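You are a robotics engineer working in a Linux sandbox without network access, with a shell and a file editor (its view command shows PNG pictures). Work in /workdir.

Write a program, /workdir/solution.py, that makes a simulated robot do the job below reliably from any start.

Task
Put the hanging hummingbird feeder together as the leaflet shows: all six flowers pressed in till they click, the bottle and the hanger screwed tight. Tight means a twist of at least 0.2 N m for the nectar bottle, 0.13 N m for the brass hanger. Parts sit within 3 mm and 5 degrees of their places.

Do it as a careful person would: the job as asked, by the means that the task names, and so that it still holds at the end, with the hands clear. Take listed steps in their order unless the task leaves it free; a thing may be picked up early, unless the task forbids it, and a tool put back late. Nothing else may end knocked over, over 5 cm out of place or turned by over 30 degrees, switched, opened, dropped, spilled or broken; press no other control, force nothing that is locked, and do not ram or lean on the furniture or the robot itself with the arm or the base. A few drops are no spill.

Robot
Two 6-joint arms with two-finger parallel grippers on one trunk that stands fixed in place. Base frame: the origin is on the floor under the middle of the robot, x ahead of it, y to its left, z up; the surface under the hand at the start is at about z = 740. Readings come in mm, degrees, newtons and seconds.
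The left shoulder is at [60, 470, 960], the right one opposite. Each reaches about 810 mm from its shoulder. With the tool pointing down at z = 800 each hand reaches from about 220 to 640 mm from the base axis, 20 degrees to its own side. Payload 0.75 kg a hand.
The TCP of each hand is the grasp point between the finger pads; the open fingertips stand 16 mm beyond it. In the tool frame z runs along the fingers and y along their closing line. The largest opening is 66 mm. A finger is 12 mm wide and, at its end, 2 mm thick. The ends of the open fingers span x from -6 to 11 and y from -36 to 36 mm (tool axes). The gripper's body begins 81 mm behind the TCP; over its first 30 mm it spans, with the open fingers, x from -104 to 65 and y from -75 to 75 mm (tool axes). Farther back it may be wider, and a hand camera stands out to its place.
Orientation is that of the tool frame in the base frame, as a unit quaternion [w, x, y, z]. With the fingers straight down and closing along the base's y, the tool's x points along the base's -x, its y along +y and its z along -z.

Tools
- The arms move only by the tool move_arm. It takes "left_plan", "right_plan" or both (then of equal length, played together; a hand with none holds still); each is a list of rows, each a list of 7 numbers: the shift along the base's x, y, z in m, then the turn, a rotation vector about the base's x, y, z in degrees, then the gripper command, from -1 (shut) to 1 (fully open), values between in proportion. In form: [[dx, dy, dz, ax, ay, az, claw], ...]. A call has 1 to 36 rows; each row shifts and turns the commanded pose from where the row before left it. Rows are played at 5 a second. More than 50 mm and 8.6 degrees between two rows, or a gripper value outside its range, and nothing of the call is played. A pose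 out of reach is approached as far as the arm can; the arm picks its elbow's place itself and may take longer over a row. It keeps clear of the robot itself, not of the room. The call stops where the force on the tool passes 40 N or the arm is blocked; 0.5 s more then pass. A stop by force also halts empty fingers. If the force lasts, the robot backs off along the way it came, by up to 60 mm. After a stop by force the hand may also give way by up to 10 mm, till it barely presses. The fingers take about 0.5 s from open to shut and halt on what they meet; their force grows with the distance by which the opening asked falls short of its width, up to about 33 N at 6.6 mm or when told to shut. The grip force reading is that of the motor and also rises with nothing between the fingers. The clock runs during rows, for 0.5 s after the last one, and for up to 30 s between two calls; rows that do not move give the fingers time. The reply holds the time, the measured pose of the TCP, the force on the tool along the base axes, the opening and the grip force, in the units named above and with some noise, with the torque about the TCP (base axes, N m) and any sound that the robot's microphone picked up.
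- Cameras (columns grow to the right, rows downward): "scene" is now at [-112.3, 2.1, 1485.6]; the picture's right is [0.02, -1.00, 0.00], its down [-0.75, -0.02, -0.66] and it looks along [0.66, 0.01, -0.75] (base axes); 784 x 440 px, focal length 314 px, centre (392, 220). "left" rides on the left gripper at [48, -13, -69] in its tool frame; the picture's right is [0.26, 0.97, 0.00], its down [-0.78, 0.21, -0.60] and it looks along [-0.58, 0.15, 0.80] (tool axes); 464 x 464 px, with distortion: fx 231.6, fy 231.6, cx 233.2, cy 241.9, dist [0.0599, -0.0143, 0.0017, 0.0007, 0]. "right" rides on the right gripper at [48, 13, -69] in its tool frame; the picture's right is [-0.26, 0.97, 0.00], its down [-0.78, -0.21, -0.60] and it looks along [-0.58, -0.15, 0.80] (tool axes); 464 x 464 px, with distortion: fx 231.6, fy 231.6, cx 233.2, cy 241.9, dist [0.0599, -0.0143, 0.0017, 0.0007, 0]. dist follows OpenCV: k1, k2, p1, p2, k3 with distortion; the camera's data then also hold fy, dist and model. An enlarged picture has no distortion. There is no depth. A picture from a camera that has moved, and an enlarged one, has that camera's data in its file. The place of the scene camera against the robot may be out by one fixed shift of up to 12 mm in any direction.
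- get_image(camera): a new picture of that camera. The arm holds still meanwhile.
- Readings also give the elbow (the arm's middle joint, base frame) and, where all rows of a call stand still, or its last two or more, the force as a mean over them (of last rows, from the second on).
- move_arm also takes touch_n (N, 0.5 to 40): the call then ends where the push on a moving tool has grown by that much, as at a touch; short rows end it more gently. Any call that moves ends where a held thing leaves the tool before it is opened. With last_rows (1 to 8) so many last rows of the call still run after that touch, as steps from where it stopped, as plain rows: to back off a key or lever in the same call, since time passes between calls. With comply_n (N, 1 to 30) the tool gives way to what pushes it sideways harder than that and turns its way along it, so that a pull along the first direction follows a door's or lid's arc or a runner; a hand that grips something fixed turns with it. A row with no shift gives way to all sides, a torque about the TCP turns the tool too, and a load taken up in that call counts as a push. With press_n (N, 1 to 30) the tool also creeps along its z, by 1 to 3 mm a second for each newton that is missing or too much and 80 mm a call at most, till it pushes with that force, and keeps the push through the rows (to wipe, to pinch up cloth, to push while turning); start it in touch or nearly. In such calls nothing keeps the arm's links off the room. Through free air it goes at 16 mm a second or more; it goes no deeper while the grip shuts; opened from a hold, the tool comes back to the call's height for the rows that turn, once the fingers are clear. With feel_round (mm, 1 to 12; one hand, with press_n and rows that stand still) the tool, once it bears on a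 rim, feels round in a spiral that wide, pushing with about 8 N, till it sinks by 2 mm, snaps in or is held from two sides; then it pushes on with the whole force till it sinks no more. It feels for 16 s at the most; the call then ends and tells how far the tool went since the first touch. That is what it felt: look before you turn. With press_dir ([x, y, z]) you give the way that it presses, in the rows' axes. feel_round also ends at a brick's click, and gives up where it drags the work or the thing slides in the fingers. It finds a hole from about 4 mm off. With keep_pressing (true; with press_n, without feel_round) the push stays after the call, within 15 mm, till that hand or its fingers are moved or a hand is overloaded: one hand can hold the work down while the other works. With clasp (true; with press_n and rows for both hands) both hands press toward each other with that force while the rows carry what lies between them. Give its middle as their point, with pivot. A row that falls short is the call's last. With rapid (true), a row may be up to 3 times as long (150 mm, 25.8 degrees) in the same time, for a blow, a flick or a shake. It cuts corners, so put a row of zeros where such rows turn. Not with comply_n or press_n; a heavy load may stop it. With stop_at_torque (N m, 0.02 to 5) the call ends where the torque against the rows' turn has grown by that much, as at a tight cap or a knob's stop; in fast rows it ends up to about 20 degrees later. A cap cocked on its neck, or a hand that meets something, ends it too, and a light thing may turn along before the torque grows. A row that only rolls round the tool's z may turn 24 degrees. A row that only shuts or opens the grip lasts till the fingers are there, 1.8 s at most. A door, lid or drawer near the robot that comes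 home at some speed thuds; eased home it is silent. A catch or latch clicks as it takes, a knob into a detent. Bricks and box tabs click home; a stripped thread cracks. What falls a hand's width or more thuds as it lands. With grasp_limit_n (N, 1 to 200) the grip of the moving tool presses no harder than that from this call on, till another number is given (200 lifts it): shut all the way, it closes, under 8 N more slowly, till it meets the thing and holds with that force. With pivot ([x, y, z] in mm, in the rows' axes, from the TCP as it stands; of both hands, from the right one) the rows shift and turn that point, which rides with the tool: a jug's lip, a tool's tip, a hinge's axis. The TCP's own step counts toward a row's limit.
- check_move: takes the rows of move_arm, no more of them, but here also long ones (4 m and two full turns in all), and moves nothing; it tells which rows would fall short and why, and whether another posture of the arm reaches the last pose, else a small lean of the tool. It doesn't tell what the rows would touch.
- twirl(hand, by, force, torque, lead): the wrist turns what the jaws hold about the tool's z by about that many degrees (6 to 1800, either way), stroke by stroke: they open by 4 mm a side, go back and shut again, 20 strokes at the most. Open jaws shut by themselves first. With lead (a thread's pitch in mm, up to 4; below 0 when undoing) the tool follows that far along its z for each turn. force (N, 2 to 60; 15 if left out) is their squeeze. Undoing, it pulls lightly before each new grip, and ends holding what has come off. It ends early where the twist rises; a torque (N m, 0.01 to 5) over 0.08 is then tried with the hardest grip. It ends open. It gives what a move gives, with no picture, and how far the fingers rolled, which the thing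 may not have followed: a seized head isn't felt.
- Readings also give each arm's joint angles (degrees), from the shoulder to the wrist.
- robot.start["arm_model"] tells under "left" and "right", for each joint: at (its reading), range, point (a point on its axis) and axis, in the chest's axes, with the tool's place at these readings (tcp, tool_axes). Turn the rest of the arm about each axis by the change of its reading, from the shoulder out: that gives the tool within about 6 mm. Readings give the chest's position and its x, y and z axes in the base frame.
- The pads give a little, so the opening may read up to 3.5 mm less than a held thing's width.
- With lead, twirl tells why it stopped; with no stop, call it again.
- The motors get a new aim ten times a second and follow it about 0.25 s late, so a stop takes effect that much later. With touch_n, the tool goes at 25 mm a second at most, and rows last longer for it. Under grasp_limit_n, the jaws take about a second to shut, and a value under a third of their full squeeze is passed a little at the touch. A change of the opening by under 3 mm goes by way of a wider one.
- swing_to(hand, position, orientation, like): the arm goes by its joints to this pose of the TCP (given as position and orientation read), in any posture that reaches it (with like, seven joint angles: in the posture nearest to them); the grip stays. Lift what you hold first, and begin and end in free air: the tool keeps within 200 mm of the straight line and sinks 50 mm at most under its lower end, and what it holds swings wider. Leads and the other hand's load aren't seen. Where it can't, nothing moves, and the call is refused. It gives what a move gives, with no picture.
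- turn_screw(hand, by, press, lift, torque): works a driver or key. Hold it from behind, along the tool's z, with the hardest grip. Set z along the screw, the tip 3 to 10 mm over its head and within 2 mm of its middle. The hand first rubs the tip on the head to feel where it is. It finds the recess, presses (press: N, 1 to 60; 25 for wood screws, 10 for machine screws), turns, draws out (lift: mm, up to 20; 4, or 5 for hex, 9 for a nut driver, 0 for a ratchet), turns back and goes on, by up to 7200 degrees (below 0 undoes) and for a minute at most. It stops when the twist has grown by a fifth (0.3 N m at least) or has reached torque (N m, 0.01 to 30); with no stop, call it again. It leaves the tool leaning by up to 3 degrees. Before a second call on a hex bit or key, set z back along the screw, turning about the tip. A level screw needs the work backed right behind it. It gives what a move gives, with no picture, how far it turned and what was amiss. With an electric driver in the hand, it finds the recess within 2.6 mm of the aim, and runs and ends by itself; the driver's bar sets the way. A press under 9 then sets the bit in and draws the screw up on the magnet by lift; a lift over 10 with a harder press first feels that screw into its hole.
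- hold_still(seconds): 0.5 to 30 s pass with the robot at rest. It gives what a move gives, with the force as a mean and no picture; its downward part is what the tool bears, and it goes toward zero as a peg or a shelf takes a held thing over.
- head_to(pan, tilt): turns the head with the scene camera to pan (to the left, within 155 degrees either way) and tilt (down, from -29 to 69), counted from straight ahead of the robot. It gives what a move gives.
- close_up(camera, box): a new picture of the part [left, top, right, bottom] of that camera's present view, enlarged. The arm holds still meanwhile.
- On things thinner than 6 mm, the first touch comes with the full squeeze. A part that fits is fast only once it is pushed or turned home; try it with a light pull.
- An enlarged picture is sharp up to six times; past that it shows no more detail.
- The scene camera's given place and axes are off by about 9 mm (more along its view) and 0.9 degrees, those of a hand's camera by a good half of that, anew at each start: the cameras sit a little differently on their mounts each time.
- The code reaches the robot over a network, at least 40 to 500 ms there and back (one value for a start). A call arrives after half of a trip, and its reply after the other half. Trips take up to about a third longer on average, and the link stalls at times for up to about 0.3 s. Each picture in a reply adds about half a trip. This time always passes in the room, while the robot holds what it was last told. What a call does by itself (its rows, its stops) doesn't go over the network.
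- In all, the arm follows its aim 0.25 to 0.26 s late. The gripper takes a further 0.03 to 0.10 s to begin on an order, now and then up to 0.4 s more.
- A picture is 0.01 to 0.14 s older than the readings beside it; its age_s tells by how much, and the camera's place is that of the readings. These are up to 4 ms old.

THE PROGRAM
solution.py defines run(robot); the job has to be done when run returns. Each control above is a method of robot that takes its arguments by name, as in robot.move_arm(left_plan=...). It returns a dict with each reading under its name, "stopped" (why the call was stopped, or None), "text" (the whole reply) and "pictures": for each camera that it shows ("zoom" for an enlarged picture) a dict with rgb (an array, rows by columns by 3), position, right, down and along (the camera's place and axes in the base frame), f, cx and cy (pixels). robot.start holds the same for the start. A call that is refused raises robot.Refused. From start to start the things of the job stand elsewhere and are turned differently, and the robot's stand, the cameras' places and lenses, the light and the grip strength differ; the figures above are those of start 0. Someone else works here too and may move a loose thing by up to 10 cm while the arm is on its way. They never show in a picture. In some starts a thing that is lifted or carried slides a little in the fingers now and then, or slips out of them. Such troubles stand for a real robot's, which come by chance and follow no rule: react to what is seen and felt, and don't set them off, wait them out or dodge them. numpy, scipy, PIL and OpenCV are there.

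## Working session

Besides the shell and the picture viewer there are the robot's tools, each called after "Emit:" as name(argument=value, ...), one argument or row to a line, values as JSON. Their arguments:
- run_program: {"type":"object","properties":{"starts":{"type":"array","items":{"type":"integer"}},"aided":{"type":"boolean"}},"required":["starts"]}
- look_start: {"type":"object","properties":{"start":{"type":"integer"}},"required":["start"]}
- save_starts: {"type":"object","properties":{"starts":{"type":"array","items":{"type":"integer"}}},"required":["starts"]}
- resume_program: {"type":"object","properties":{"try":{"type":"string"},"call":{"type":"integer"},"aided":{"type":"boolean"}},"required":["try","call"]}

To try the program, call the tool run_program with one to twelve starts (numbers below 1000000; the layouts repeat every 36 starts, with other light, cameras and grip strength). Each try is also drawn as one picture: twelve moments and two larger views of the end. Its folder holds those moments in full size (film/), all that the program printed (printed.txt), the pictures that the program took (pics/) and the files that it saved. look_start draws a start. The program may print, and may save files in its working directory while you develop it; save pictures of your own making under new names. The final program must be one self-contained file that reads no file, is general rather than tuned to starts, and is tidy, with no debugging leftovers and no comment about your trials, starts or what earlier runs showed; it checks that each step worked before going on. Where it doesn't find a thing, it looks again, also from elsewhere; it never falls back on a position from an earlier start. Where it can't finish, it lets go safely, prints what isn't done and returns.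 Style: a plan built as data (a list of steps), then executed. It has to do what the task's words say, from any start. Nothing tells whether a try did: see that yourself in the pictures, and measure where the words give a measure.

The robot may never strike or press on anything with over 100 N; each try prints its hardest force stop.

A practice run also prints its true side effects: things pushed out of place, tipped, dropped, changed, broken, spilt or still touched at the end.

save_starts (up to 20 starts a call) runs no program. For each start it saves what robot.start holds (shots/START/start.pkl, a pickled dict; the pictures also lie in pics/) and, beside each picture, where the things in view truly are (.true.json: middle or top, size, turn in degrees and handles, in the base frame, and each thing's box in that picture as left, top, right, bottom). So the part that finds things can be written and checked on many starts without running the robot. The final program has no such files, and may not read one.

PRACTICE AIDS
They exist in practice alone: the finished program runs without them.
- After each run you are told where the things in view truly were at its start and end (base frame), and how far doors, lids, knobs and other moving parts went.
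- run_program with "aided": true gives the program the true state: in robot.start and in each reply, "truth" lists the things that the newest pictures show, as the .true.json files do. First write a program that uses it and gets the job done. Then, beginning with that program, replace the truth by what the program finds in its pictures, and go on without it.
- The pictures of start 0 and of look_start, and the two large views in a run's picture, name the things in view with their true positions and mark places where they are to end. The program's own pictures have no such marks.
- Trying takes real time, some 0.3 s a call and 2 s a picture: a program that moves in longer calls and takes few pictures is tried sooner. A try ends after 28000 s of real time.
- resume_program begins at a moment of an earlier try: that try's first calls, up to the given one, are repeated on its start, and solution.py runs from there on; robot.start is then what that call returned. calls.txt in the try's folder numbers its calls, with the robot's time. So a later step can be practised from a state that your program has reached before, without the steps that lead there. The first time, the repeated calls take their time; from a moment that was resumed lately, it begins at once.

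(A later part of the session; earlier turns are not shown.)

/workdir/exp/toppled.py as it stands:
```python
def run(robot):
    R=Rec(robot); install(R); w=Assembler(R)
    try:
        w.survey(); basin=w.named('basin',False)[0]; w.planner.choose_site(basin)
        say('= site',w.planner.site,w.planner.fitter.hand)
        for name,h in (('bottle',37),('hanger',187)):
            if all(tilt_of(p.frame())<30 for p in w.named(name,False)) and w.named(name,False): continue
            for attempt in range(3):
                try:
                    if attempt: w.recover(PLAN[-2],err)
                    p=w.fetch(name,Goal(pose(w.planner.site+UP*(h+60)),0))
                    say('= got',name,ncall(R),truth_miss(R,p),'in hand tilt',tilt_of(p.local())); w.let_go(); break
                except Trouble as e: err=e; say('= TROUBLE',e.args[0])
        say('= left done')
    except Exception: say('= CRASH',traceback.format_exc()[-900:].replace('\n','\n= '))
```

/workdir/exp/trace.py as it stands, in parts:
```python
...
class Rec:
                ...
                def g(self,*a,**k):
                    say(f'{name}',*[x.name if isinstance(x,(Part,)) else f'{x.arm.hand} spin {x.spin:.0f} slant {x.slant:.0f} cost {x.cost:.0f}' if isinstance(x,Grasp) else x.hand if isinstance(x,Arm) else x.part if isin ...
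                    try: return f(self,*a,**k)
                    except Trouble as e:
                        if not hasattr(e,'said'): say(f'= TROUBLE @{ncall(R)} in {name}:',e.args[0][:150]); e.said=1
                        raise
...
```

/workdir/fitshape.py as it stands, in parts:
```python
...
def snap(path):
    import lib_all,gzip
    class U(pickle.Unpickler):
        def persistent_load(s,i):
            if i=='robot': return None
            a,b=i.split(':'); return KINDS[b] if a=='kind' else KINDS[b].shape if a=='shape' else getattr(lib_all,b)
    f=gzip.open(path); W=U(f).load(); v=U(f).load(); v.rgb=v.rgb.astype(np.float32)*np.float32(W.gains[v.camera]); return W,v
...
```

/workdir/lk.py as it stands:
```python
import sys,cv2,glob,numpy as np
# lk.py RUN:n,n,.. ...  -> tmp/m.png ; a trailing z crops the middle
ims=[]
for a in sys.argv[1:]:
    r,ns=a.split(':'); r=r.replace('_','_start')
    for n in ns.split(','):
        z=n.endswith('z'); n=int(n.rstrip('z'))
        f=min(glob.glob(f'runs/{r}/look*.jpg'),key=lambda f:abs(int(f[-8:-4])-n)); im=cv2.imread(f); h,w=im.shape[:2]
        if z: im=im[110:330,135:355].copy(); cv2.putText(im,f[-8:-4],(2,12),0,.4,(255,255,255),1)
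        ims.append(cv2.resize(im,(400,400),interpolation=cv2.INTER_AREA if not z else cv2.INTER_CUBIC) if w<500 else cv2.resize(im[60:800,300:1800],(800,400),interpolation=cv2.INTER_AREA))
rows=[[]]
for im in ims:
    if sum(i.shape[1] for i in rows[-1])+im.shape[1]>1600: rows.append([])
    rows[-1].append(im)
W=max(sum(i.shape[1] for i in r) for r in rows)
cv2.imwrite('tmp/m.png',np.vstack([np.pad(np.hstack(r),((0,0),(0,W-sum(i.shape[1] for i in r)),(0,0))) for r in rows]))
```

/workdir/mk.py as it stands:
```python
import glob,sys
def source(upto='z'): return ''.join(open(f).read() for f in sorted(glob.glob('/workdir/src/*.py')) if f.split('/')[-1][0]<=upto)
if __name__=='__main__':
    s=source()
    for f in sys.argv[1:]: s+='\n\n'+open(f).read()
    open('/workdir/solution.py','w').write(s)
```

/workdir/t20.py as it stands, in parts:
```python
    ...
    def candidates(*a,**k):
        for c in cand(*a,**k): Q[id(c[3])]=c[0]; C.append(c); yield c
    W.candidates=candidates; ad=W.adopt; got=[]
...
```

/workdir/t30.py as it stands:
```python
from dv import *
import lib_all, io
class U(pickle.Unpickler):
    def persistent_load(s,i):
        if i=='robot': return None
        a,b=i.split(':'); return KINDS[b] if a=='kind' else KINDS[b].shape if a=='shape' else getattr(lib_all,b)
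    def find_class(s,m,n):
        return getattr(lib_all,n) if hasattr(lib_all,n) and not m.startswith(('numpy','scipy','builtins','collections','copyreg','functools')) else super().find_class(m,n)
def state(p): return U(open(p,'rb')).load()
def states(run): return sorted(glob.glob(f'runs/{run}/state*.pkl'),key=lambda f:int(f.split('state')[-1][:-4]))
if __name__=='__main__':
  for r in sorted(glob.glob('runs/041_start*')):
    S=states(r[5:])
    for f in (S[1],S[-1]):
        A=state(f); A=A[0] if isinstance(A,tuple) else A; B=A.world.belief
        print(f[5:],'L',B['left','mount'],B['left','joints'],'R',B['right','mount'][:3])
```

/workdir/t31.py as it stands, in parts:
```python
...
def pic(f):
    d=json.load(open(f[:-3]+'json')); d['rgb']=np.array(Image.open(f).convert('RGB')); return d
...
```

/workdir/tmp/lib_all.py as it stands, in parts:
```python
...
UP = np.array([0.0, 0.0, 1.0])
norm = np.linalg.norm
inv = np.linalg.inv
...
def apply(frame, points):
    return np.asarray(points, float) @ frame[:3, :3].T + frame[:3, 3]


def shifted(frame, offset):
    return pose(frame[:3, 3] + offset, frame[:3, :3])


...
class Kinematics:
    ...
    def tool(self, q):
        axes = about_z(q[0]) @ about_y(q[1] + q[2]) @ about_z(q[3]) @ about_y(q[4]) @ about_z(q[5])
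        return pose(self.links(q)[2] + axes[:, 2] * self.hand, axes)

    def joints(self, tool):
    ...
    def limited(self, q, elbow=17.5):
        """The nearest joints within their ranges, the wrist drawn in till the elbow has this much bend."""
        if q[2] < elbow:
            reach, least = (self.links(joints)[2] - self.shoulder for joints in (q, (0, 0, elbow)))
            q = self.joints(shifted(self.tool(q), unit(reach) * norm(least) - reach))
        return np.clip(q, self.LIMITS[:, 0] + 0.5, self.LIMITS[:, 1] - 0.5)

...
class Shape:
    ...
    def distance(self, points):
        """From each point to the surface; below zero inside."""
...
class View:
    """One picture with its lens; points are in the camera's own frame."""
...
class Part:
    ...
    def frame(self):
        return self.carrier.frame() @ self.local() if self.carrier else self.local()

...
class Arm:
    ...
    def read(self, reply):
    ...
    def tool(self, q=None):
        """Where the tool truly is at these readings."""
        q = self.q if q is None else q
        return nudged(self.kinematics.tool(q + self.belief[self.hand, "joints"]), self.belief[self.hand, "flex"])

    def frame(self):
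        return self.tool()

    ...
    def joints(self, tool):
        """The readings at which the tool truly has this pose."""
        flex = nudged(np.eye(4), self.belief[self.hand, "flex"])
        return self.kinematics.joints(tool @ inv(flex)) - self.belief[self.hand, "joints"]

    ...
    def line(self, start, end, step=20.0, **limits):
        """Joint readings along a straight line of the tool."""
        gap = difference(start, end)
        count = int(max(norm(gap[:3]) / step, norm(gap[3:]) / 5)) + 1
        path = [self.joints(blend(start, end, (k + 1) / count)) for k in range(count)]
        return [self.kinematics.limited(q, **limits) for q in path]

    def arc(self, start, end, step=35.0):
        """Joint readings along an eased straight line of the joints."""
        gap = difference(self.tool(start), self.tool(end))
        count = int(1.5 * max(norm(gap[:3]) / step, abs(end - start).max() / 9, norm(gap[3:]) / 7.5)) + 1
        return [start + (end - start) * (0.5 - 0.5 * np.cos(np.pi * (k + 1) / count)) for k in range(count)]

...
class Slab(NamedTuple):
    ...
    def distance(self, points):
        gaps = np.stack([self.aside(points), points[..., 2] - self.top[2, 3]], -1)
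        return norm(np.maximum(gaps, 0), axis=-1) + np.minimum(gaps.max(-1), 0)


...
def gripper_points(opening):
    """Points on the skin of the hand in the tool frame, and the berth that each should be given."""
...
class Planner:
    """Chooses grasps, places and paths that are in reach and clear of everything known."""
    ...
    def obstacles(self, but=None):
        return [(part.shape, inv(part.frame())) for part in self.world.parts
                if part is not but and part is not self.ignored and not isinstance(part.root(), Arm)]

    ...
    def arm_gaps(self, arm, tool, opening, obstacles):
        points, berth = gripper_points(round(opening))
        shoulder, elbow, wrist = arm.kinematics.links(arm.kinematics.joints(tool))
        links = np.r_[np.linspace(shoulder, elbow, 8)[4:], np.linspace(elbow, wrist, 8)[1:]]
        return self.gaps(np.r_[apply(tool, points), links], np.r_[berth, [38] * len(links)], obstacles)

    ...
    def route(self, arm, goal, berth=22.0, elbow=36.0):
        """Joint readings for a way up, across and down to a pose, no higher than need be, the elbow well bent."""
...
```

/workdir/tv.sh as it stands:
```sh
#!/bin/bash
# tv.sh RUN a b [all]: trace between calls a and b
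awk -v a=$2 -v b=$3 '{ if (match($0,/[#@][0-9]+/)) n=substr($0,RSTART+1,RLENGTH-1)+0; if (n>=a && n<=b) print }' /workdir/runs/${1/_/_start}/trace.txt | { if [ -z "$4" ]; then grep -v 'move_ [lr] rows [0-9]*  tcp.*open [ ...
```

```bash
cd /workdir && sed -i 's/for c in cand(\*a,\*\*k): Q\[id(c\[3\])\]=c\[0\]; C.append(c); yield c/for c in cand(*a,**k): Q[id(c[2])]=c[0]; C.append(c); yield c/' t20.py && time (python3 t20.py 044_24 042_24 042_20 042_27 041_39 041_36 041_38 2>&1 & python3 t20.py 036_47 036_48 041_44 041_49 041_50 041_52 041_53 2>&1; wait)
```

```text
044_start24 2 boards [] cov91 rin77 bas75 bot51 moa71 flo92 flo92 flo92 flo91 flo89 flo88 han55 34s
036_start47 2 boards [] cov83 bot82 rin78 bas50 moa75 flo93 flo92 flo91 flo91 flo91 flo89 han65 35s
036_start48 2 boards [] cov90 rin80 bot56 bas51 moa81 flo89 flo88 flo85 flo84 flo82 han81 flo68 26s
042_start24 2 boards [] cov92 rin79 bas75 bot38 moa80 flo92 flo91 flo91 flo90 flo89 flo89 han54 31s
042_start20 2 boards [] cov92!POS[320.  89.] rin78!POS[434. 572.] bot76!POS[629. 103.] bas58!POS[391. 346.] moa72!POS[451.  -7.] flo92 flo92!POS[375. 182.] flo92!POS[ 271. -104.] flo90!POS[241. 192.] flo90!POS[272. 246.] flo88!POS[514.   2.] han42!POS[ 429. -126.] 35s
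041_start44 2 boards [] cov94 bot89 rin77 bas63 moa95 flo92 flo92 flo91 flo91 flo91 flo81 han59 50s
042_start27 2 boards [] cov90 bot87 rin83 bas73 moa86 flo93 flo93 flo92 flo90 flo89 flo88 han52 37s
041_start49 2 boards [] cov90 bot87 rin78 bas67 moa68 flo91 flo91 flo90 flo90 flo87 flo65!POS[557. -29.] han57 39s
041_start39 2 boards ['hanger'] bot84 cov83 rin80 bas69 moa74 flo91 flo89 flo89 flo88 flo88 flo88 30s
041_start50 2 boards [] cov93 bot87 bas78 rin75 moa88 flo91 flo90 flo90 flo89 flo87 flo86 han70 31s
041_start36 2 boards [] cov91 bot84 rin77 bas75 moa64 flo94 flo90 flo89 flo88 flo87 flo81 han68 35s
041_start52 2 boards [] bot90 cov89 rin75 bas74 moa92 flo94 flo92 flo92 flo92 flo91 flo89 han52 28s
041_start38 2 boards [] cov90 bot86 rin77 bas70 moa87 flo90 flo90 flo89 flo89 flo88 flo86 han56 28s
041_start53 2 boards [] cov90 bot89 rin77 bas68 moa55 flo89 flo88 flo87 flo85 flo82 flo82 han70 24s
real	3m57.107s
user	7m16.966s
sys	0m0.780s
```

```bash
cd /workdir && grep -n "look#.* s \|^= \|examine hanger" runs/041_start39/trace.txt | cut -c1-120 | tail -14; python3 mk.py exp/trace.py exp/toppled.py
```

```text
1014:= TROUBLE @665 in pick: the hanger is not where it was
1025:  look#679 s RIN BOT COV MOA HAN FLO FLO FLO FLO FLO
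1029:  look#687 s RIN BOT COV MOA FLO FLO FLO FLO FLO
1056:= TROUBLE @712 in screw_on: no loose hanger is to be seen
1064:  look#723 s RIN BOT COV MOA HAN FLO FLO FLO FLO FLO
1068:  look#731 s RIN BOT COV MOA FLO FLO FLO FLO FLO
1091:examine hanger @752 cpu 322
1098:= TROUBLE @756 in pick: the hanger is not where it was
1108:  look#769 s RIN BOT BAS COV MOA HAN FLO FLO FLO FLO FLO
1112:  look#777 s RIN BOT COV MOA FLO FLO FLO FLO FLO
1122:examine hanger @785 cpu 342
1127:= TROUBLE @787 in pick: the hanger is not where it was
1128:= hanger FAILED 453-787
1136:= left ['hanger', 'flower'] cpu 345
```

Emit:
run_program(
  starts=[24,20,39],
  aided=true,
)

```text
start 24: the program ran to its end; ended at 258 s after 108 calls; force stops 0; side effects: none; picture: runs/045_start24/film.png
truly, at the start (base frame, mm): feeder basin middle [614.0, 243.0, 764.0], turned -1.0 degrees; perch ring middle [573.0, 482.0, 763.0], turned -97.0 degrees; feeder cover middle [454.0, -5.0, 758.0], turned -90.0 degrees; ant moat middle [383.0, 185.0, 753.0], turned 72.0 degrees; feeder flower middle [530.0, -235.0, 749.0], turned -153.0 degrees; feeder flower middle [609.0, -151.0, 758.0], turned -163.0 degrees; feeder flower middle [536.0, -180.0, 749.0], turned -101.0 degrees; feeder flower middle [363.0, -61.0, 749.0], turned -38.0 degrees; feeder flower middle [454.0, -107.0, 760.0], turned 149.0 degrees; feeder flower middle [479.0, -219.0, 749.0], turned -134.0 degrees; nectar bottle middle [724.0, 136.0, 769.0], turned -15.0 degrees; brass hanger middle [464.0, 107.0, 761.0], turned 125.0 degrees; right feeder parts board middle [510.0, -55.0, 752.0], turned -90.0 degrees
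truly, at the end (base frame, mm): feeder basin middle [428.0, 731.0, 764.0], turned 15.0 degrees; perch ring middle [573.0, 482.0, 763.0], turned -97.0 degrees; feeder cover middle [454.0, -5.0, 758.0], turned -90.0 degrees; ant moat middle [383.0, 185.0, 753.0], turned 72.0 degrees; feeder flower middle [530.0, -235.0, 749.0], turned -153.0 degrees; feeder flower middle [609.0, -151.0, 758.0], turned -163.0 degrees; feeder flower middle [536.0, -180.0, 749.0], turned -101.0 degrees; feeder flower middle [363.0, -61.0, 749.0], turned -38.0 degrees; feeder flower middle [454.0, -107.0, 760.0], turned 149.0 degrees; feeder flower middle [479.0, -219.0, 749.0], turned -134.0 degrees; nectar bottle middle [375.0, 516.0, 821.0], turned 107.0 degrees; brass hanger middle [464.0, 107.0, 761.0], turned 125.0 degrees; left feeder parts board middle [573.0, 482.0, 749.0], turned -97.0 degrees

start 20: the program ran to its end; ended at 384 s after 144 calls; force stops 0; side effects: none; picture: runs/045_start20/film.png
truly, at the start (base frame, mm): feeder basin middle [421.0, 351.0, 764.0], turned -166.0 degrees; perch ring middle [464.0, 577.0, 763.0], turned -92.0 degrees; feeder cover middle [354.0, 95.0, 758.0], turned -90.0 degrees; ant moat middle [482.0, -2.0, 762.0], turned -32.0 degrees; feeder flower middle [546.0, 5.0, 749.0], turned -99.0 degrees; feeder flower middle [406.0, 186.0, 749.0], turned -68.0 degrees; feeder flower middle [270.0, 199.0, 749.0], turned -61.0 degrees; feeder flower middle [327.0, 205.0, 749.0], turned 49.0 degrees; feeder flower middle [301.0, -99.0, 749.0], turned 177.0 degrees; feeder flower middle [301.0, 252.0, 749.0], turned 78.0 degrees; nectar bottle middle [667.0, 108.0, 769.0], turned -100.0 degrees; brass hanger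 middle [460.0, -122.0, 751.0], turned -6.0 degrees; right feeder parts board middle [410.0, 45.0, 752.0], turned -90.0 degrees; left feeder parts board middle [464.0, 577.0, 749.0], turned -92.0 degrees; red sock middle [645.0, -153.0, 748.0], its own corners (two of the hem, then the upper outer ends) [[503.0, -121.0, 752.0], [639.0, -219.0, 748.0], [796.0, -141.0, 751.0], [768.0, -92.0, 756.0]], the middle of its top edge [616.0, -149.0, 746.0], 100% lying open; red sock middle [645.0, -149.0, 742.0], its own corners (two of the hem, then the upper outer ends) [[502.0, -117.0, 744.0], [639.0, -216.0, 742.0], [797.0, -138.0, 743.0], [767.0, -86.0, 745.0]], the middle of its top edge [616.0, -145.0, 741.0], 100% lying open
truly, at the end (base frame, mm): feeder basin middle [421.0, 351.0, 764.0], turned -166.0 degrees; perch ring middle [464.0, 577.0, 763.0], turned -92.0 degrees; feeder cover middle [354.0, 95.0, 758.0], turned -90.0 degrees; ant moat middle [482.0, -2.0, 762.0], turned -32.0 degrees; feeder flower middle [546.0, 5.0, 749.0], turned -99.0 degrees; feeder flower middle [406.0, 186.0, 749.0], turned -68.0 degrees; feeder flower middle [270.0, 199.0, 749.0], turned -61.0 degrees; feeder flower middle [327.0, 205.0, 749.0], turned 49.0 degrees; feeder flower middle [301.0, -99.0, 749.0], turned 177.0 degrees; feeder flower middle [301.0, 252.0, 749.0], turned 78.0 degrees; nectar bottle middle [269.0, 657.0, 769.0], turned -3.0 degrees; brass hanger middle [507.0, 237.0, 761.0], turned -30.0 degrees; right feeder parts board middle [410.0, 45.0, 752.0], turned -90.0 degrees; feeder leaflet middle [813.0, 413.0, 873.0], turned -93.0 degrees; left feeder parts board middle [464.0, 577.0, 749.0], turned -92.0 degrees; red sock middle [645.0, -149.0, 742.0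], its own corners (two of the hem, then the upper outer ends) [[502.0, -117.0, 744.0], [639.0, -216.0, 742.0], [797.0, -138.0, 743.0], [767.0, -86.0, 745.0]], the middle of its top edge [616.0, -145.0, 741.0], 100% lying open

start 39: the program ran to its end; ended at 217 s after 105 calls; force stops 0; side effects: none; picture: runs/045_start39/film.png
truly, at the start (base frame, mm): feeder basin middle [429.0, 295.0, 764.0], turned -100.0 degrees; perch ring middle [349.0, 539.0, 763.0], turned -84.0 degrees; feeder cover middle [290.0, 101.0, 758.0], turned -112.0 degrees; ant moat middle [590.0, 33.0, 753.0], turned -21.0 degrees; feeder flower middle [294.0, -176.0, 749.0], turned -90.0 degrees; feeder flower middle [415.0, 138.0, 749.0], turned 90.0 degrees; feeder flower middle [386.0, -20.0, 758.0], turned -175.0 degrees; feeder flower middle [465.0, 128.0, 749.0], turned -138.0 degrees; feeder flower middle [284.0, 212.0, 749.0], turned -159.0 degrees; feeder flower middle [321.0, -14.0, 758.0], turned -159.0 degrees; nectar bottle middle [407.0, -85.0, 830.0], turned -49.0 degrees; brass hanger middle [532.0, -104.0, 750.0], turned -84.0 degrees; right feeder parts board middle [360.0, -5.0, 752.0], turned -90.0 degrees; left feeder parts board middle [349.0, 539.0, 749.0], turned -84.0 degrees; red sock middle [595.0, -203.0, 748.0], its own corners (two of the hem, then the upper outer ends) [[453.0, -171.0, 752.0], [589.0, -269.0, 748.0], [746.0, -191.0, 751.0], [718.0, -143.0, 756.0]], the middle of its top edge [566.0, -199.0, 746.0], 100% lying open; red sock middle [594.0, -199.0, 742.0], its own corners (two of the hem, then the upper outer ends) [[452.0, -167.0, 744.0], [589.0, -266.0, 742.0], [747.0, -188.0, 743.0], [717.0, -136.0, 745.0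]], the middle of its top edge [566.0, -195.0, 741.0], 100% lying open
truly, at the end (base frame, mm): feeder basin middle [429.0, 295.0, 764.0], turned -100.0 degrees; perch ring middle [349.0, 539.0, 763.0], turned -84.0 degrees; feeder cover middle [290.0, 101.0, 758.0], turned -112.0 degrees; ant moat middle [590.0, 33.0, 753.0], turned -21.0 degrees; feeder flower middle [294.0, -176.0, 749.0], turned -90.0 degrees; feeder flower middle [415.0, 138.0, 749.0], turned 90.0 degrees; feeder flower middle [386.0, -20.0, 758.0], turned -175.0 degrees; feeder flower middle [465.0, 128.0, 749.0], turned -138.0 degrees; feeder flower middle [284.0, 212.0, 749.0], turned -159.0 degrees; feeder flower middle [321.0, -14.0, 758.0], turned -159.0 degrees; nectar bottle middle [407.0, -85.0, 830.0], turned -49.0 degrees; brass hanger middle [546.0, 380.0, 761.0], turned -1.0 degrees; feeder leaflet middle [763.0, 209.0, 873.0], turned -85.0 degrees; left feeder parts board middle [349.0, 539.0, 749.0], turned -84.0 degrees; yellow face cloth middle [606.0, 763.0, 760.0], its own corners [[508.0, 777.0, 743.0], [585.0, 705.0, 743.0], [779.0, 782.0, 743.0], [575.0, 873.0, 745.0]], 34% lying open; right feeder parts board middle [360.0, -5.0, 752.0], turned -90.0 degrees
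```

```bash
cd /workdir && for s in 24 20 39; do echo "--- $s"; grep -v "^    #\|^      " runs/045_start$s/trace.txt | cut -c1-150 | tail -n +11 | grep -v "^release\|^examine\|^let_go"; done
```

```text
--- 24
= site [505. 266. 740.] left
pick basin left spin 192 slant -49 cost 16 @23 cpu 35
  look#26 l BOT BAS
  look#28 l BOT BAS
  look#36 l BOT BAS*
set_down basin  @36 cpu 36
  look#39 l RIN bas*
  look#44 l BAS
pick bottle left spin 39 slant -90 cost 146 @44 cpu 43
  look#47 l BOT flo FLO
  look#50 l BOT FLO
  look#57 l 
set_down bottle  @57 cpu 45
  look#60 l RIN
  look#65 l RIN bot BAS
pick bottle left spin 39 slant -67 cost 14 @65 cpu 58
  look#67 l RIN BOT BAS
  look#69 l BOT BAS
  look#76 l RIN BOT* BAS
set_down bottle  @76 cpu 60
  look#79 l RIN BOT* BAS
  look#84 l RIN BOT BAS
pick bottle left spin 168 slant 0 cost 5 @84 cpu 62
  look#86 l RIN BOT BAS
  look#89 l RIN BOT BAS
  look#95 l RIN BOT* BAS
= got bottle 95 [-2.9,0.5,-1.7] tilt 0.6/0 in hand tilt 179.78818047487476
put_away bottle @95 cpu 63
  look#97 l RIN BOT* BAS
set_down bottle  @97 cpu 64
  look#99 l RIN BOT* BAS
  look#104 l RIN BOT BAS
= left done
--- 20
= site [416.35314884 350.8364662  740.36647688] left
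pick bottle left spin 57 slant -131 cost 48 @23 cpu 38
  look#27 l bot
think_again  bottle @27 cpu 39
  EXAM#27 None was 92 90:0.00 90:0.00 90:0.00 90:0.00 -> [-5.7,2.3,0.5] tilt 92.4/90
= TROUBLE @27 in think_again: the bottle is not where it was
= TROUBLE the bottle is not where it was
recover   @27 cpu 39
allow_for_drop hanger @31 cpu 40
survey @31 cpu 40
  look#41 s RIN BAS COV MOA HAN FLO FLO FLO FLO FLO FLO
pick bottle left spin 64 slant -131 cost 43 @41 cpu 59
  look#44 l BOT
  look#46 l BOT MOA HAN FLO
  look#53 l BOT* HAN
set_down bottle  @53 cpu 61
  look#56 l RIN BOT*
  look#61 l RIN BOT
pick bottle left spin -115 slant 46 cost 18 @61 cpu 76
  look#64 l RIN bot
think_again  bottle @64 cpu 80
  EXAM#64 None was 90 90:0.00 90:0.00 90:0.00 90:0.00 -> [29.0,-49.8,0.4] tilt 90.4/90
= TROUBLE @64 in think_again: the bottle is not where it was
= TROUBLE the bottle is not where it was
recover   @64 cpu 80
allow_for_drop hanger @68 cpu 80
survey @68 cpu 80
  look#77 s RIN BAS COV MOA HAN FLO FLO FLO FLO FLO FLO
pick bottle left spin -90 slant 88 cost 12 @77 cpu 100
  look#80 l BOT
  look#82 l BOT
  look#88 l BOT*
set_down bottle  @88 cpu 101
  look#90 l BOT*
  look#95 l BOT
pick bottle left spin 60 slant -24 cost 13 @95 cpu 105
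  look#98 l RIN bot BAS
think_again  bottle @98 cpu 108
  EXAM#98 None was 0 90:0.00 90:0.00 90:0.00 90:0.00 -> [-3.5,101.4,51.5] tilt 0.3/90
= TROUBLE @98 in think_again: the bottle is not where it was
= TROUBLE the bottle is not where it was
pick hanger right spin 124 slant -55 cost 26 @98 cpu 111
  look#101 r MOA HAN FLO flo
  look#103 r MOA HAN FLO
  look#109 r cov MOA HAN* FLO FLO FLO
set_down hanger  @109 cpu 114
  look#112 r COV HAN* FLO
  look#117 r COV HAN FLO
pick hanger left spin 0 slant 0 cost 28 @117 cpu 121
  look#121 l HAN
  look#124 l HAN
  look#131 l HAN*
= got hanger 131 [-0.7,2.5,0.9] tilt 2.1/1 in hand tilt 177.84675584397812
put_away hanger @131 cpu 122
  look#133 l HAN*
set_down hanger  @133 cpu 123
  look#135 l HAN*
  look#140 l HAN
= left done
--- 39
= site [421.77026254 299.81510759 739.99597833] left
survey @23 cpu 30
  look#32 s RIN BOT BAS COV MOA FLO FLO FLO FLO FLO FLO
look_around  @32 cpu 37
  look#34 l BOT BAS COV MOA FLO FLO FLO FLO FLO
pick hanger right spin -99 slant 121 cost 28 @42 cpu 43
  look#44 r HAN
  look#47 r HAN
  look#54 r MOA HAN*
set_down hanger  @54 cpu 43
  look#56 r BOT COV HAN* FLO FLO FLO
  look#61 r BOT COV HAN FLO FLO FLO
pick hanger left spin 84 slant -63 cost 44 @61 cpu 51
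  look#64 l BOT COV HAN FLO FLO
  look#66 l BOT COV HAN FLO FLO
  look#72 l BOT COV HAN* FLO FLO flo
set_down hanger  @72 cpu 53
  look#74 l HAN*
  look#79 l BAS HAN
pick hanger left spin 120 slant 0 cost 9 @79 cpu 58
  look#81 l RIN BAS COV HAN FLO
  look#84 l BAS HAN FLO
  look#92 l BAS HAN* FLO
= got hanger 92 [-3.8,3.5,-0.9] tilt 1.0/0 in hand tilt 179.04685143462518
put_away hanger @92 cpu 60
  look#94 l RIN BAS COV HAN* FLO
set_down hanger  @94 cpu 61
  look#96 l BAS HAN*
  look#101 l BAS HAN
= left done
```

```bash
cd /workdir && python3 lk.py 045_20:27,56,61,64,88,90,95,98 && W=170 ./tv.sh 045_20 53 64 all | grep -v "^pick\|^examine" ; W=170 ./tv.sh 045_20 86 98 all
```

```text
look#53 l BOT* HAN
bot [-6.9,6.1,0.8] tilt 90.3/91
set_down bottle @53
#54 l rows 36 tcp [499.4,363.9,901.1] F [4,-1,-2] T 0.02 open 56.9 
#55 l rows 32 tcp [289.7,576.4,839.8] F [1,-0,2] T -0.01 open 57.0 
look#56 l RIN BOT*
bot [-7.9,-2.4,-0.1] tilt 89.6/90
#57 l rows 6 tcp [287.3,579.5,783.9] F [0,-0,1] T 0.02 open 57.0 
#58 l rows 5 tcp [288,580,776.1] F [-6,-2,11] T 0.02 open 57.0 
release bottle @58
#59 l rows 2 tcp [288.2,580.1,774.9] F [-1,0,2] T 0.01 open 66.0 
#60 l rows 5 tcp [288.6,554.3,806.7] F [-1,0,-4] T -0.01 open 66.0 
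look#61 l RIN BOT
bot [-9.1,-2.3,0.5] tilt 90.4/90
#62 l rows 36 tcp [287.7,631.6,822.6] F [-2,-4,1] T 0.01 open 66.0 
#63 l rows 2 tcp [287.9,632.4,823.1] F [-2,-2,1] T -0.03 open 66.0 
look#64 l RIN bot
bot [29,-49.8,0.4] tilt 90.4/90
think_again bottle @64
EXAM#64 None was 90 90:0.00 90:0.00 90:0.00 90:0.00 -> [29,-49.8,0.4] tilt 90.4/90
= TROUBLE @64 in think_again: the bottle is not where it was
= TROUBLE the bottle is not where it was
recover @64
let_go @64
#86 l rows 2 tcp [249.3,615.1,772.1] F [-2,-1,1] T 0.02 open 56.6 
#87 l rows 5 tcp [249,615.1,812.8] F [-0,-1,-4] T 0.01 open 56.6 
look#88 l BOT*
bot [-3.4,-1.7,-0.1] tilt 88.8/90
set_down bottle @88
#89 l rows 25 tcp [266.3,758.8,853.2] F [-4,-2,1] T -0.02 open 56.6 
look#90 l BOT*
bot [-8.1,-0.7,-5.9] tilt 2.0/1
#91 l rows 4 tcp [267.3,757.7,837] F [-3,-2,1] T 0.01 open 56.6 
#92 l rows 5 tcp [267.1,756.8,825.9] F [-3,-0,2] T -0.00 open 56.6 
release bottle @92
#93 l rows 2 tcp [268,757.1,825.8] F [-3,-1,2] T 0.01 open 66.0 
#94 l rows 6 tcp [301,737.4,828.9] F [-3,-2,3] T -0.00 open 66.0 
look#95 l BOT
bot [-8.8,0.3,-0.5] tilt 0.3/0
examine bottle @95
pick bottle left spin 60 slant -24 cost 13 @95
#96 l rows 36 tcp [275,739.1,902.2] F [4,2,-0] T -0.03 open 66.0 
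#97 l rows 14 tcp [282.3,733.3,917.1] F [4,2,-1] T 0.00 open 66.0 
look#98 l RIN bot BAS
bot [-3.5,101.4,51.5] tilt 0.3/90
think_again bottle @98
EXAM#98 None was 0 90:0.00 90:0.00 90:0.00 90:0.00 -> [-3.5,101.4,51.5] tilt 0.3/90
= TROUBLE @98 in think_again: the bottle is not where it was
= TROUBLE the bottle is not where it was
examine hanger @98
pick hanger right spin 124 slant -55 cost 26 @98
```

View /workdir/tmp/m.png

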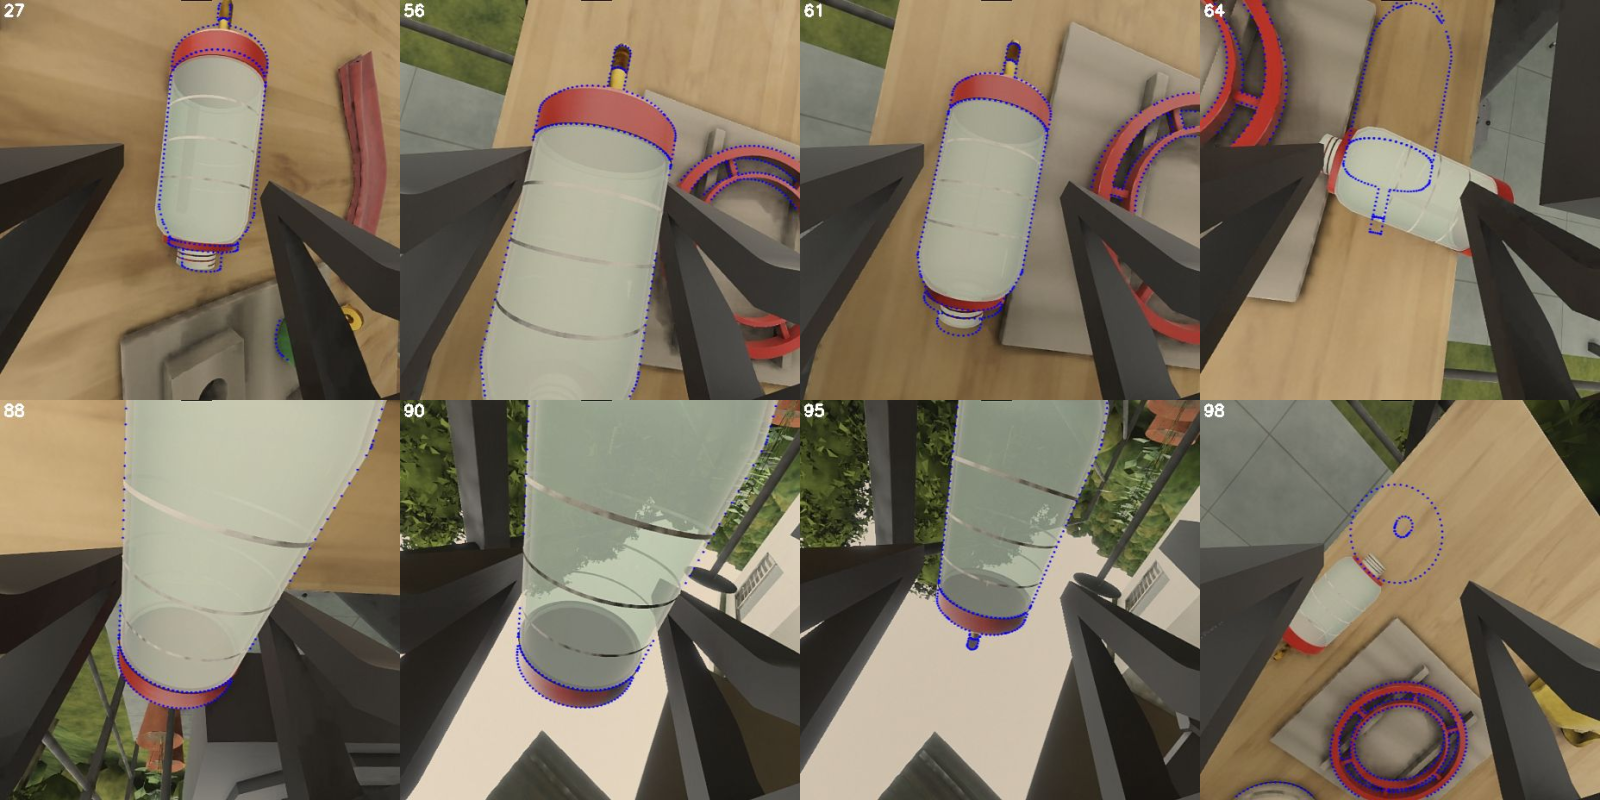

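```bash
cd /workdir && sed -n '60,64p;95,98p' runs/045_start20/calls.txt | cut -c1-400; ls runs/045_start20 | grep -v look; sed -n 1,30p runs/045_start20/printed.txt | cut -c1-200; grep -n "#62\|#63\|#96\|#97" runs/045_start20/trace.txt | cut -c1-300
```

```text
60 173.7 s move_arm
61 173.9 s get_image
62 198.1 s move_arm
63 199.2 s move_arm
64 199.4 s get_image
95 266.9 s get_image
96 279.2 s move_arm
97 282.7 s move_arm
98 282.9 s get_image
calls.txt
film
film.png
pics
printed.txt
snap27.gz
snap64.gz
snap98.gz
solution.py
trace.txt
75:    #62 move_ l rows 36  tcp [287.7,631.6,822.6] F [-2.0,-4.0,1.0] T 0.01 open 66.0 
76:    #63 move_ l rows 2  tcp [287.9,632.4,823.1] F [-2.0,-2.0,1.0] T -0.03 open 66.0 
123:    #96 move_ l rows 36  tcp [275.0,739.1,902.2] F [4.0,2.0,-0.0] T -0.03 open 66.0 
124:    #97 move_ l rows 14  tcp [282.3,733.3,917.1] F [4.0,2.0,-1.0] T 0.00 open 66.0 
```

```bash
cd /workdir && cat > t47.py <<'E'
from fitshape import *
from t31 import pic
for a,b in ((61,64),(95,98)):
    W,v=snap(f'runs/045_start20/snap{b}.gz'); arm=W.arms['left']; P=Planner(W); goal=arm.tool(v.q)
    F=sorted(glob.glob('runs/045_start20/pics/*_left.json'))
    f=[x for x in F if int(x.split('/')[-1][:3])<=a+1]
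    for x in f[-2:]:
        vv=View(pic(x[:-4]+'png'),'left'); q=arm.kinematics.joints(vv.reported@inv(arm.mount)); print(x,arm.tool(q)[:3,3].round())
    arm.q=q; arm.opening=66; arm.claw=66
    path=P.route(arm,goal); bot=[p for p in W.parts if p.name=='bottle'][0]; ob=[(bot.shape,inv(bot.frame()))]
    print('start q',q.round(),'goal q',v.q.round(),len(path))
    for k,qq in enumerate(path):
        t=arm.tool(qq); pts,berth=gripper_points(66); d=bot.shape.distance(apply(inv(bot.frame())@t,pts))
        if k%2==0 or d.min()<12: print(k,t[:3,3].round(),qq.round(),'bottle gap %.0f'%d.min(),pts[d.argmin()].round())
E
python3 t47.py
```

```text
runs/045_start20/pics/055_left.json [625. 147. 809.]
runs/045_start20/pics/057_left.json [652. 133. 790.]
start q [ -24.   56.   69.  -87.   16. -138.] goal q [ 53.  28. 113. -26.  77. -29.] 28
0 [652. 133. 790.] [ -24.   56.   69.  -87.   16. -138.] bottle gap 296 [ -45.  -45. -220.]
2 [654. 142. 790.] [ -23.   56.   70.  -86.   17. -137.] bottle gap 291 [ -45.  -45. -220.]
4 [659. 171. 790.] [ -20.   55.   71.  -84.   19. -133.] bottle gap 280 [ -45.  -45. -220.]
6 [662. 217. 789.] [ -15.   53.   74.  -80.   23. -126.] bottle gap 264 [ -45.  -45. -220.]
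8 [658. 278. 788.] [  -9.   51.   78.  -75.   28. -116.] bottle gap 233 [-104.  -36. -150.]
10 [642. 348. 786.] [  -1.   48.   82.  -68.   35. -105.] bottle gap 193 [-104.   36. -150.]
12 [610. 421. 785.] [  7.  45.  87. -62.  41. -93.] bottle gap 156 [-104.   36. -150.]
14 [563. 488. 785.] [ 16.  41.  92. -55.  48. -80.] bottle gap 132 [-104.   36. -150.]
16 [506. 544. 788.] [ 25.  38.  97. -48.  55. -68.] bottle gap 103 [-104.   36.  -81.]
18 [444. 584. 794.] [ 33.  35. 102. -41.  62. -56.] bottle gap 68 [-27.  64. -52.]
20 [387. 610. 803.] [ 40.  32. 106. -36.  68. -46.] bottle gap 34 [-10.  45.  -7.]
22 [340. 623. 811.] [ 46.  30. 109. -31.  72. -38.] bottle gap 6 [-2. 35. 16.]
23 [321. 627. 815.] [ 48.  29. 111. -29.  74. -34.] bottle gap 8 [-2. 33. 16.]
24 [307. 629. 819.] [ 50.  29. 112. -28.  75. -32.] bottle gap 15 [-2. 33. 16.]
26 [290. 631. 823.] [ 52.  28. 113. -26.  77. -29.] bottle gap 26 [ -2. -33.  16.]
runs/045_start20/pics/075_left.json [290. 554. 807.]
runs/045_start20/pics/079_left.json [287. 632. 824.]
start q [ 53.  28. 113. -26.  77. -29.] goal q [ 36.   4. 118.  27.  59.  76.] 32
0 [287. 632. 841.] [ 53.  25. 113. -26.  80. -30.] bottle gap -24 [-104.   18.  -81.]
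1 [287. 632. 859.] [ 53.  23. 112. -26.  82. -31.] bottle gap -8 [-104.   18.  -81.]
2 [287. 632. 859.] [ 53.  23. 113. -26.  82. -31.] bottle gap -8 [-104.   18.  -81.]
3 [286. 632. 859.] [ 52.  23. 113. -25.  82. -30.] bottle gap -7 [-104.   18.  -81.]
4 [285. 633. 858.] [ 52.  22. 113. -24.  82. -28.] bottle gap -6 [-104.   36.  -81.]
5 [284. 634. 858.] [ 52.  22. 113. -23.  81. -26.] bottle gap -7 [-86.  36. -81.]
6 [282. 635. 857.] [ 51.  22. 113. -22.  81. -24.] bottle gap -5 [-86.  36. -81.]
7 [280. 637. 857.] [ 51.  21. 113. -21.  80. -21.] bottle gap -3 [-86.  36. -81.]
8 [277. 639. 857.] [ 50.  20. 113. -19.  79. -17.] bottle gap -3 [-104.   36.  -81.]
9 [275. 642. 857.] [ 50.  20. 113. -17.  78. -13.] bottle gap 2 [-104.   36.  -81.]
10 [272. 645. 857.] [ 49.  19. 114. -15.  77.  -9.] bottle gap 7 [-86.  36. -81.]
11 [270. 649. 857.] [ 48.  18. 114. -13.  76.  -4.] bottle gap 10 [-38.  60. -81.]
12 [268. 653. 858.] [ 48.  17. 114. -10.  75.   1.] bottle gap 3 [-38.  60. -81.]
13 [266. 658. 859.] [ 47.  16. 114.  -7.  74.   6.] bottle gap 5 [-38.  60. -81.]
14 [264. 664. 861.] [ 46.  15. 115.  -5.  73.  12.] bottle gap -0 [-28.  69. -64.]
15 [263. 670. 863.] [ 45.  14. 115.  -2.  72.  17.] bottle gap 5 [-28.  69. -64.]
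16 [262. 676. 866.] [ 44.  13. 115.   1.  70.  23.] bottle gap 5 [-10.  64. -52.]
17 [262. 682. 869.] [ 43.  12. 116.   3.  69.  28.] bottle gap 3 [-10.  45.  -7.]
18 [263. 688. 873.] [ 42.  11. 116.   6.  68.  34.] bottle gap 1 [-7. 40.  4.]
19 [264. 695. 877.] [ 42.  10. 116.   9.  67.  39.] bottle gap -1 [ 0. 37. 12.]
20 [265. 700. 881.] [ 41.   9. 116.  11.  66.  45.] bottle gap -2 [-2. 35. 16.]
21 [267. 706. 886.] [ 40.   8. 117.  14.  65.  50.] bottle gap 3 [-2. 35. 16.]
22 [269. 711. 890.] [ 39.   8. 117.  16.  64.  54.] bottle gap 8 [-2. 35. 16.]
24 [273. 720. 900.] [ 38.   6. 117.  20.  62.  63.] bottle gap 16 [ 8. 33. 16.]
26 [278. 727. 908.] [ 37.   5. 118.  24.  60.  69.] bottle gap 25 [ 8. 33. 16.]
28 [281. 731. 914.] [ 36.   4. 118.  26.  59.  74.] bottle gap 31 [ 8. 33. 16.]
30 [283. 733. 917.] [ 36.   4. 118.  27.  59.  76.] bottle gap 33 [  8. -33.  16.]
```

```bash
cd /workdir && python3 - <<'E'
s=open('t47.py').read()
s=s.replace("""    f=[x for x in F if int(x.split('/')[-1][:3])<=a+1]
    for x in f[-2:]:
        vv=View(pic(x[:-4]+'png'),'left'); q=arm.kinematics.joints(vv.reported@inv(arm.mount)); print(x,arm.tool(q)[:3,3].round())
""","""    Q=[arm.kinematics.joints(View(pic(x[:-4]+'png'),'left').reported@inv(arm.mount)) for x in F]; q=Q[int(np.argmin([norm(x-v.q) for x in Q]))-1]
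""")
open('t47.py','w').write(s)
E
python3 t47.py
```

```text
start q [-11.  12. 147.  60.  44.  21.] goal q [ 53.  28. 113. -26.  77. -29.] 37
0 [290. 554. 807.] [-11.  12. 147.  60.  44.  21.] bottle gap 10 [ -2. -33.  16.]
1 [289. 554. 807.] [-11.  12. 147.  60.  44.  20.] bottle gap 10 [ -2. -33.  16.]
2 [289. 555. 807.] [-11.  12. 147.  59.  45.  20.] bottle gap 10 [ -2. -33.  16.]
3 [287. 557. 807.] [-10.  12. 147.  58.  45.  20.] bottle gap 11 [ -2. -33.  16.]
4 [286. 560. 807.] [ -9.  12. 146.  57.  45.  19.] bottle gap 10 [-2. 33. 16.]
5 [283. 563. 806.] [ -8.  13. 146.  56.  46.  18.] bottle gap 8 [-2. 33. 16.]
6 [280. 567. 806.] [ -7.  13. 145.  54.  47.  17.] bottle gap 5 [-2. 33. 16.]
7 [277. 571. 806.] [ -5.  13. 144.  52.  47.  16.] bottle gap 3 [-2. 33. 16.]
8 [273. 576. 805.] [ -4.  14. 143.  50.  48.  15.] bottle gap -0 [-2. 33. 16.]
9 [269. 580. 805.] [ -2.  14. 142.  47.  49.  13.] bottle gap -3 [-2. 33. 16.]
10 [264. 584. 804.] [  0.  15. 141.  45.  50.  12.] bottle gap -2 [-2. 33. 16.]
11 [259. 587. 803.] [  2.  15. 140.  42.  51.  10.] bottle gap 1 [-5. 33.  8.]
12 [254. 590. 803.] [  5.  16. 139.  38.  53.   8.] bottle gap 6 [-7. 33.  4.]
13 [249. 592. 802.] [  7.  17. 137.  35.  54.   6.] bottle gap 10 [-10.  33.  -7.]
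14 [244. 594. 801.] [ 10.  17. 136.  32.  55.   4.] bottle gap 15 [-10.  33.  -7.]
16 [237. 595. 799.] [ 15.  19. 133.  24.  58.   0.] bottle gap 18 [-19. -55. -31.]
18 [233. 594. 798.] [ 21.  20. 130.  17.  61.  -4.] bottle gap 10 [-19. -55. -31.]
19 [233. 594. 798.] [ 23.  21. 129.  13.  62.  -6.] bottle gap 7 [-16. -51. -22.]
20 [234. 593. 798.] [ 26.  21. 127.   9.  64.  -8.] bottle gap 4 [-13. -48. -14.]
21 [237. 593. 799.] [ 29.  22. 126.   6.  65. -10.] bottle gap 2 [-13. -48. -14.]
22 [240. 593. 800.] [ 32.  23. 124.   2.  66. -12.] bottle gap -1 [-10. -45.  -7.]
23 [244. 594. 801.] [ 34.  23. 123.  -1.  68. -14.] bottle gap -3 [ -8. -42.  -1.]
24 [249. 596. 803.] [ 37.  24. 122.  -5.  69. -16.] bottle gap -5 [ -5. -39.   8.]
25 [254. 598. 804.] [ 39.  24. 120.  -8.  70. -18.] bottle gap -7 [ -2. -35.  16.]
26 [259. 601. 806.] [ 41.  25. 119. -11.  71. -20.] bottle gap -8 [ -2. -35.  16.]
27 [264. 605. 809.] [ 43.  26. 118. -14.  72. -21.] bottle gap -5 [ -2. -34.  16.]
28 [269. 609. 811.] [ 45.  26. 117. -16.  73. -23.] bottle gap -2 [ -2. -33.  16.]
29 [273. 613. 813.] [ 47.  26. 116. -18.  74. -24.] bottle gap 3 [ -2. -33.  16.]
30 [277. 617. 816.] [ 48.  27. 115. -20.  75. -25.] bottle gap 8 [ -2. -33.  16.]
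31 [280. 621. 818.] [ 50.  27. 115. -22.  76. -26.] bottle gap 12 [ -2. -33.  16.]
32 [283. 624. 820.] [ 51.  27. 114. -24.  76. -27.] bottle gap 16 [ -2. -33.  16.]
34 [287. 630. 822.] [ 52.  28. 113. -25.  77. -28.] bottle gap 23 [ -2. -33.  16.]
36 [288. 631. 823.] [ 53.  28. 113. -26.  77. -29.] bottle gap 26 [ -2. -33.  16.]
start q [  22.   54.   92.   54.  105. -157.] goal q [ 36.   4. 118.  27.  59.  76.] 43
0 [301. 737. 851.] [  22.   51.   93.   55.  106. -155.] bottle gap 12 [ -2. -33.  16.]
2 [301. 737. 893.] [  22.   44.   95.   56.  109. -151.] bottle gap 24 [  8. -33.  16.]
4 [301. 737. 935.] [  22.   39.   96.   58.  111. -147.] bottle gap 45 [  8. -33.  16.]
6 [300. 737. 934.] [  22.   38.   96.   57.  111. -145.] bottle gap 44 [  8. -33.  16.]
8 [298. 738. 934.] [  22.   38.   97.   57.  110. -141.] bottle gap 40 [  8. -33.  16.]
10 [295. 740. 932.] [  23.   37.   97.   56.  108. -133.] bottle gap 35 [  8. -33.  16.]
12 [291. 741. 930.] [  23.   35.   98.   54.  106. -123.] bottle gap 28 [  8. -33.  16.]
14 [286. 743. 928.] [  24.   33.  100.   53.  103. -111.] bottle gap 22 [  8. -33.  16.]
16 [282. 744. 925.] [ 25.  31. 101.  51.  99. -96.] bottle gap 15 [  8. -33.  16.]
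18 [278. 745. 921.] [ 26.  28. 103.  49.  96. -80.] bottle gap 12 [  8. -33.  16.]
19 [276. 745. 920.] [ 27.  27. 103.  47.  94. -72.] bottle gap 11 [  1. -33.  16.]
20 [274. 745. 918.] [ 27.  25. 104.  46.  91. -63.] bottle gap 12 [ -2. -33.  16.]
22 [272. 744. 915.] [ 28.  23. 106.  44.  87. -44.] bottle gap 11 [ -2. -35.  16.]
23 [271. 744. 914.] [ 29.  21. 107.  42.  85. -35.] bottle gap 11 [ -2. -35.  16.]
24 [271. 743. 912.] [ 29.  20. 108.  41.  83. -26.] bottle gap 12 [ -2. -35.  16.]
26 [271. 741. 911.] [ 31.  17. 110.  39.  79.  -8.] bottle gap 19 [ -2. -33.  16.]
28 [272. 740. 910.] [ 32.  14. 111.  36.  74.  10.] bottle gap 16 [-2. 33. 16.]
30 [274. 738. 910.] [ 33.  12. 113.  34.  71.  26.] bottle gap 15 [ 4. 33. 16.]
32 [276. 736. 911.] [ 33.   9. 114.  32.  67.  40.] bottle gap 17 [ 8. 33. 16.]
34 [278. 735. 913.] [ 34.   7. 116.  30.  64.  53.] bottle gap 22 [ 8. 33. 16.]
36 [280. 734. 914.] [ 35.   6. 117.  29.  62.  63.] bottle gap 27 [ 8. 33. 16.]
38 [282. 734. 916.] [ 35.   5. 117.  28.  60.  70.] bottle gap 32 [ 8. 33. 16.]
40 [283. 733. 917.] [ 36.   4. 118.  27.  59.  75.] bottle gap 33 [  8. -33.  16.]
42 [283. 733. 917.] [ 36.   4. 118.  27.  59.  76.] bottle gap 32 [  8. -33.  16.]
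```

```bash
cd /workdir && cat > t48.py <<'E'
from fitshape import *
from t31 import pic
def setup(b):
    W,v=snap(f'runs/045_start20/snap{b}.gz'); arm=W.arms['left']; P=Planner(W); goal=arm.tool(v.q)
    F=sorted(glob.glob('runs/045_start20/pics/*_left.json'))
    Q=[arm.kinematics.joints(View(pic(x[:-4]+'png'),'left').reported@inv(arm.mount)) for x in F]; q=Q[int(np.argmin([norm(x-v.q) for x in Q]))-1]
    arm.q=q; arm.opening=66; arm.claw=66
    return W,arm,P,goal
if __name__=='__main__':
  for b in (64,98):
    W,arm,P,goal=setup(b); start=arm.tool(); obstacles=P.obstacles()
    for first,last in ((0,0),(35,35),(70,70),(105,35),(140,70),(140,140),(210,210)):
        ends=[shifted(start,UP*first),shifted(goal,UP*last)]
        up=arm.line(start,ends[0],25,elbow=36) if first else [arm.q]
        across=arm.arc(up[-1],arm.kinematics.limited(arm.joints(ends[1]),36))
        G=[P.arm_gaps(arm,arm.tool(q),66,obstacles) for q in across[:-1]]; k=int(np.argmin([g.min() for g in G]))
        print(b,first,last,k,len(G),G[k].round())
E
python3 t48.py
```

```text
64 0 0 34 35 [ 61. -13.  25.  60. 166.  89. 453. 604. 493.  25.]
64 35 35 34 35 [ 96. -13.  50.  95. 191. 114. 459. 609. 498.  54.]
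64 70 70 34 35 [131. -13.]
64 105 35 34 35 [ 96. -13.  51.  95. 191. 114. 460. 609. 498.  54.]
64 140 70 34 35 [131. -13.]
64 140 140 34 35 [201. -13.]
64 210 210 34 35 [271. -13.]
98 0 0 17 38 [ 84.  -9.  92. 485. 634. 511.  84. 130.  84.  -2.]
98 35 35 17 38 [117.  -9.  94. 556. 706. 596. 117. 203. 132.  -3.]
98 70 70 17 38 [151.  -8.  22.]
98 105 35 17 37 [154.  -6.  19.]
98 140 70 17 37 [188.  -6.  33.]
98 140 140 17 38 [218.  -8.]
98 210 210 17 37 [286.  -9.]
```

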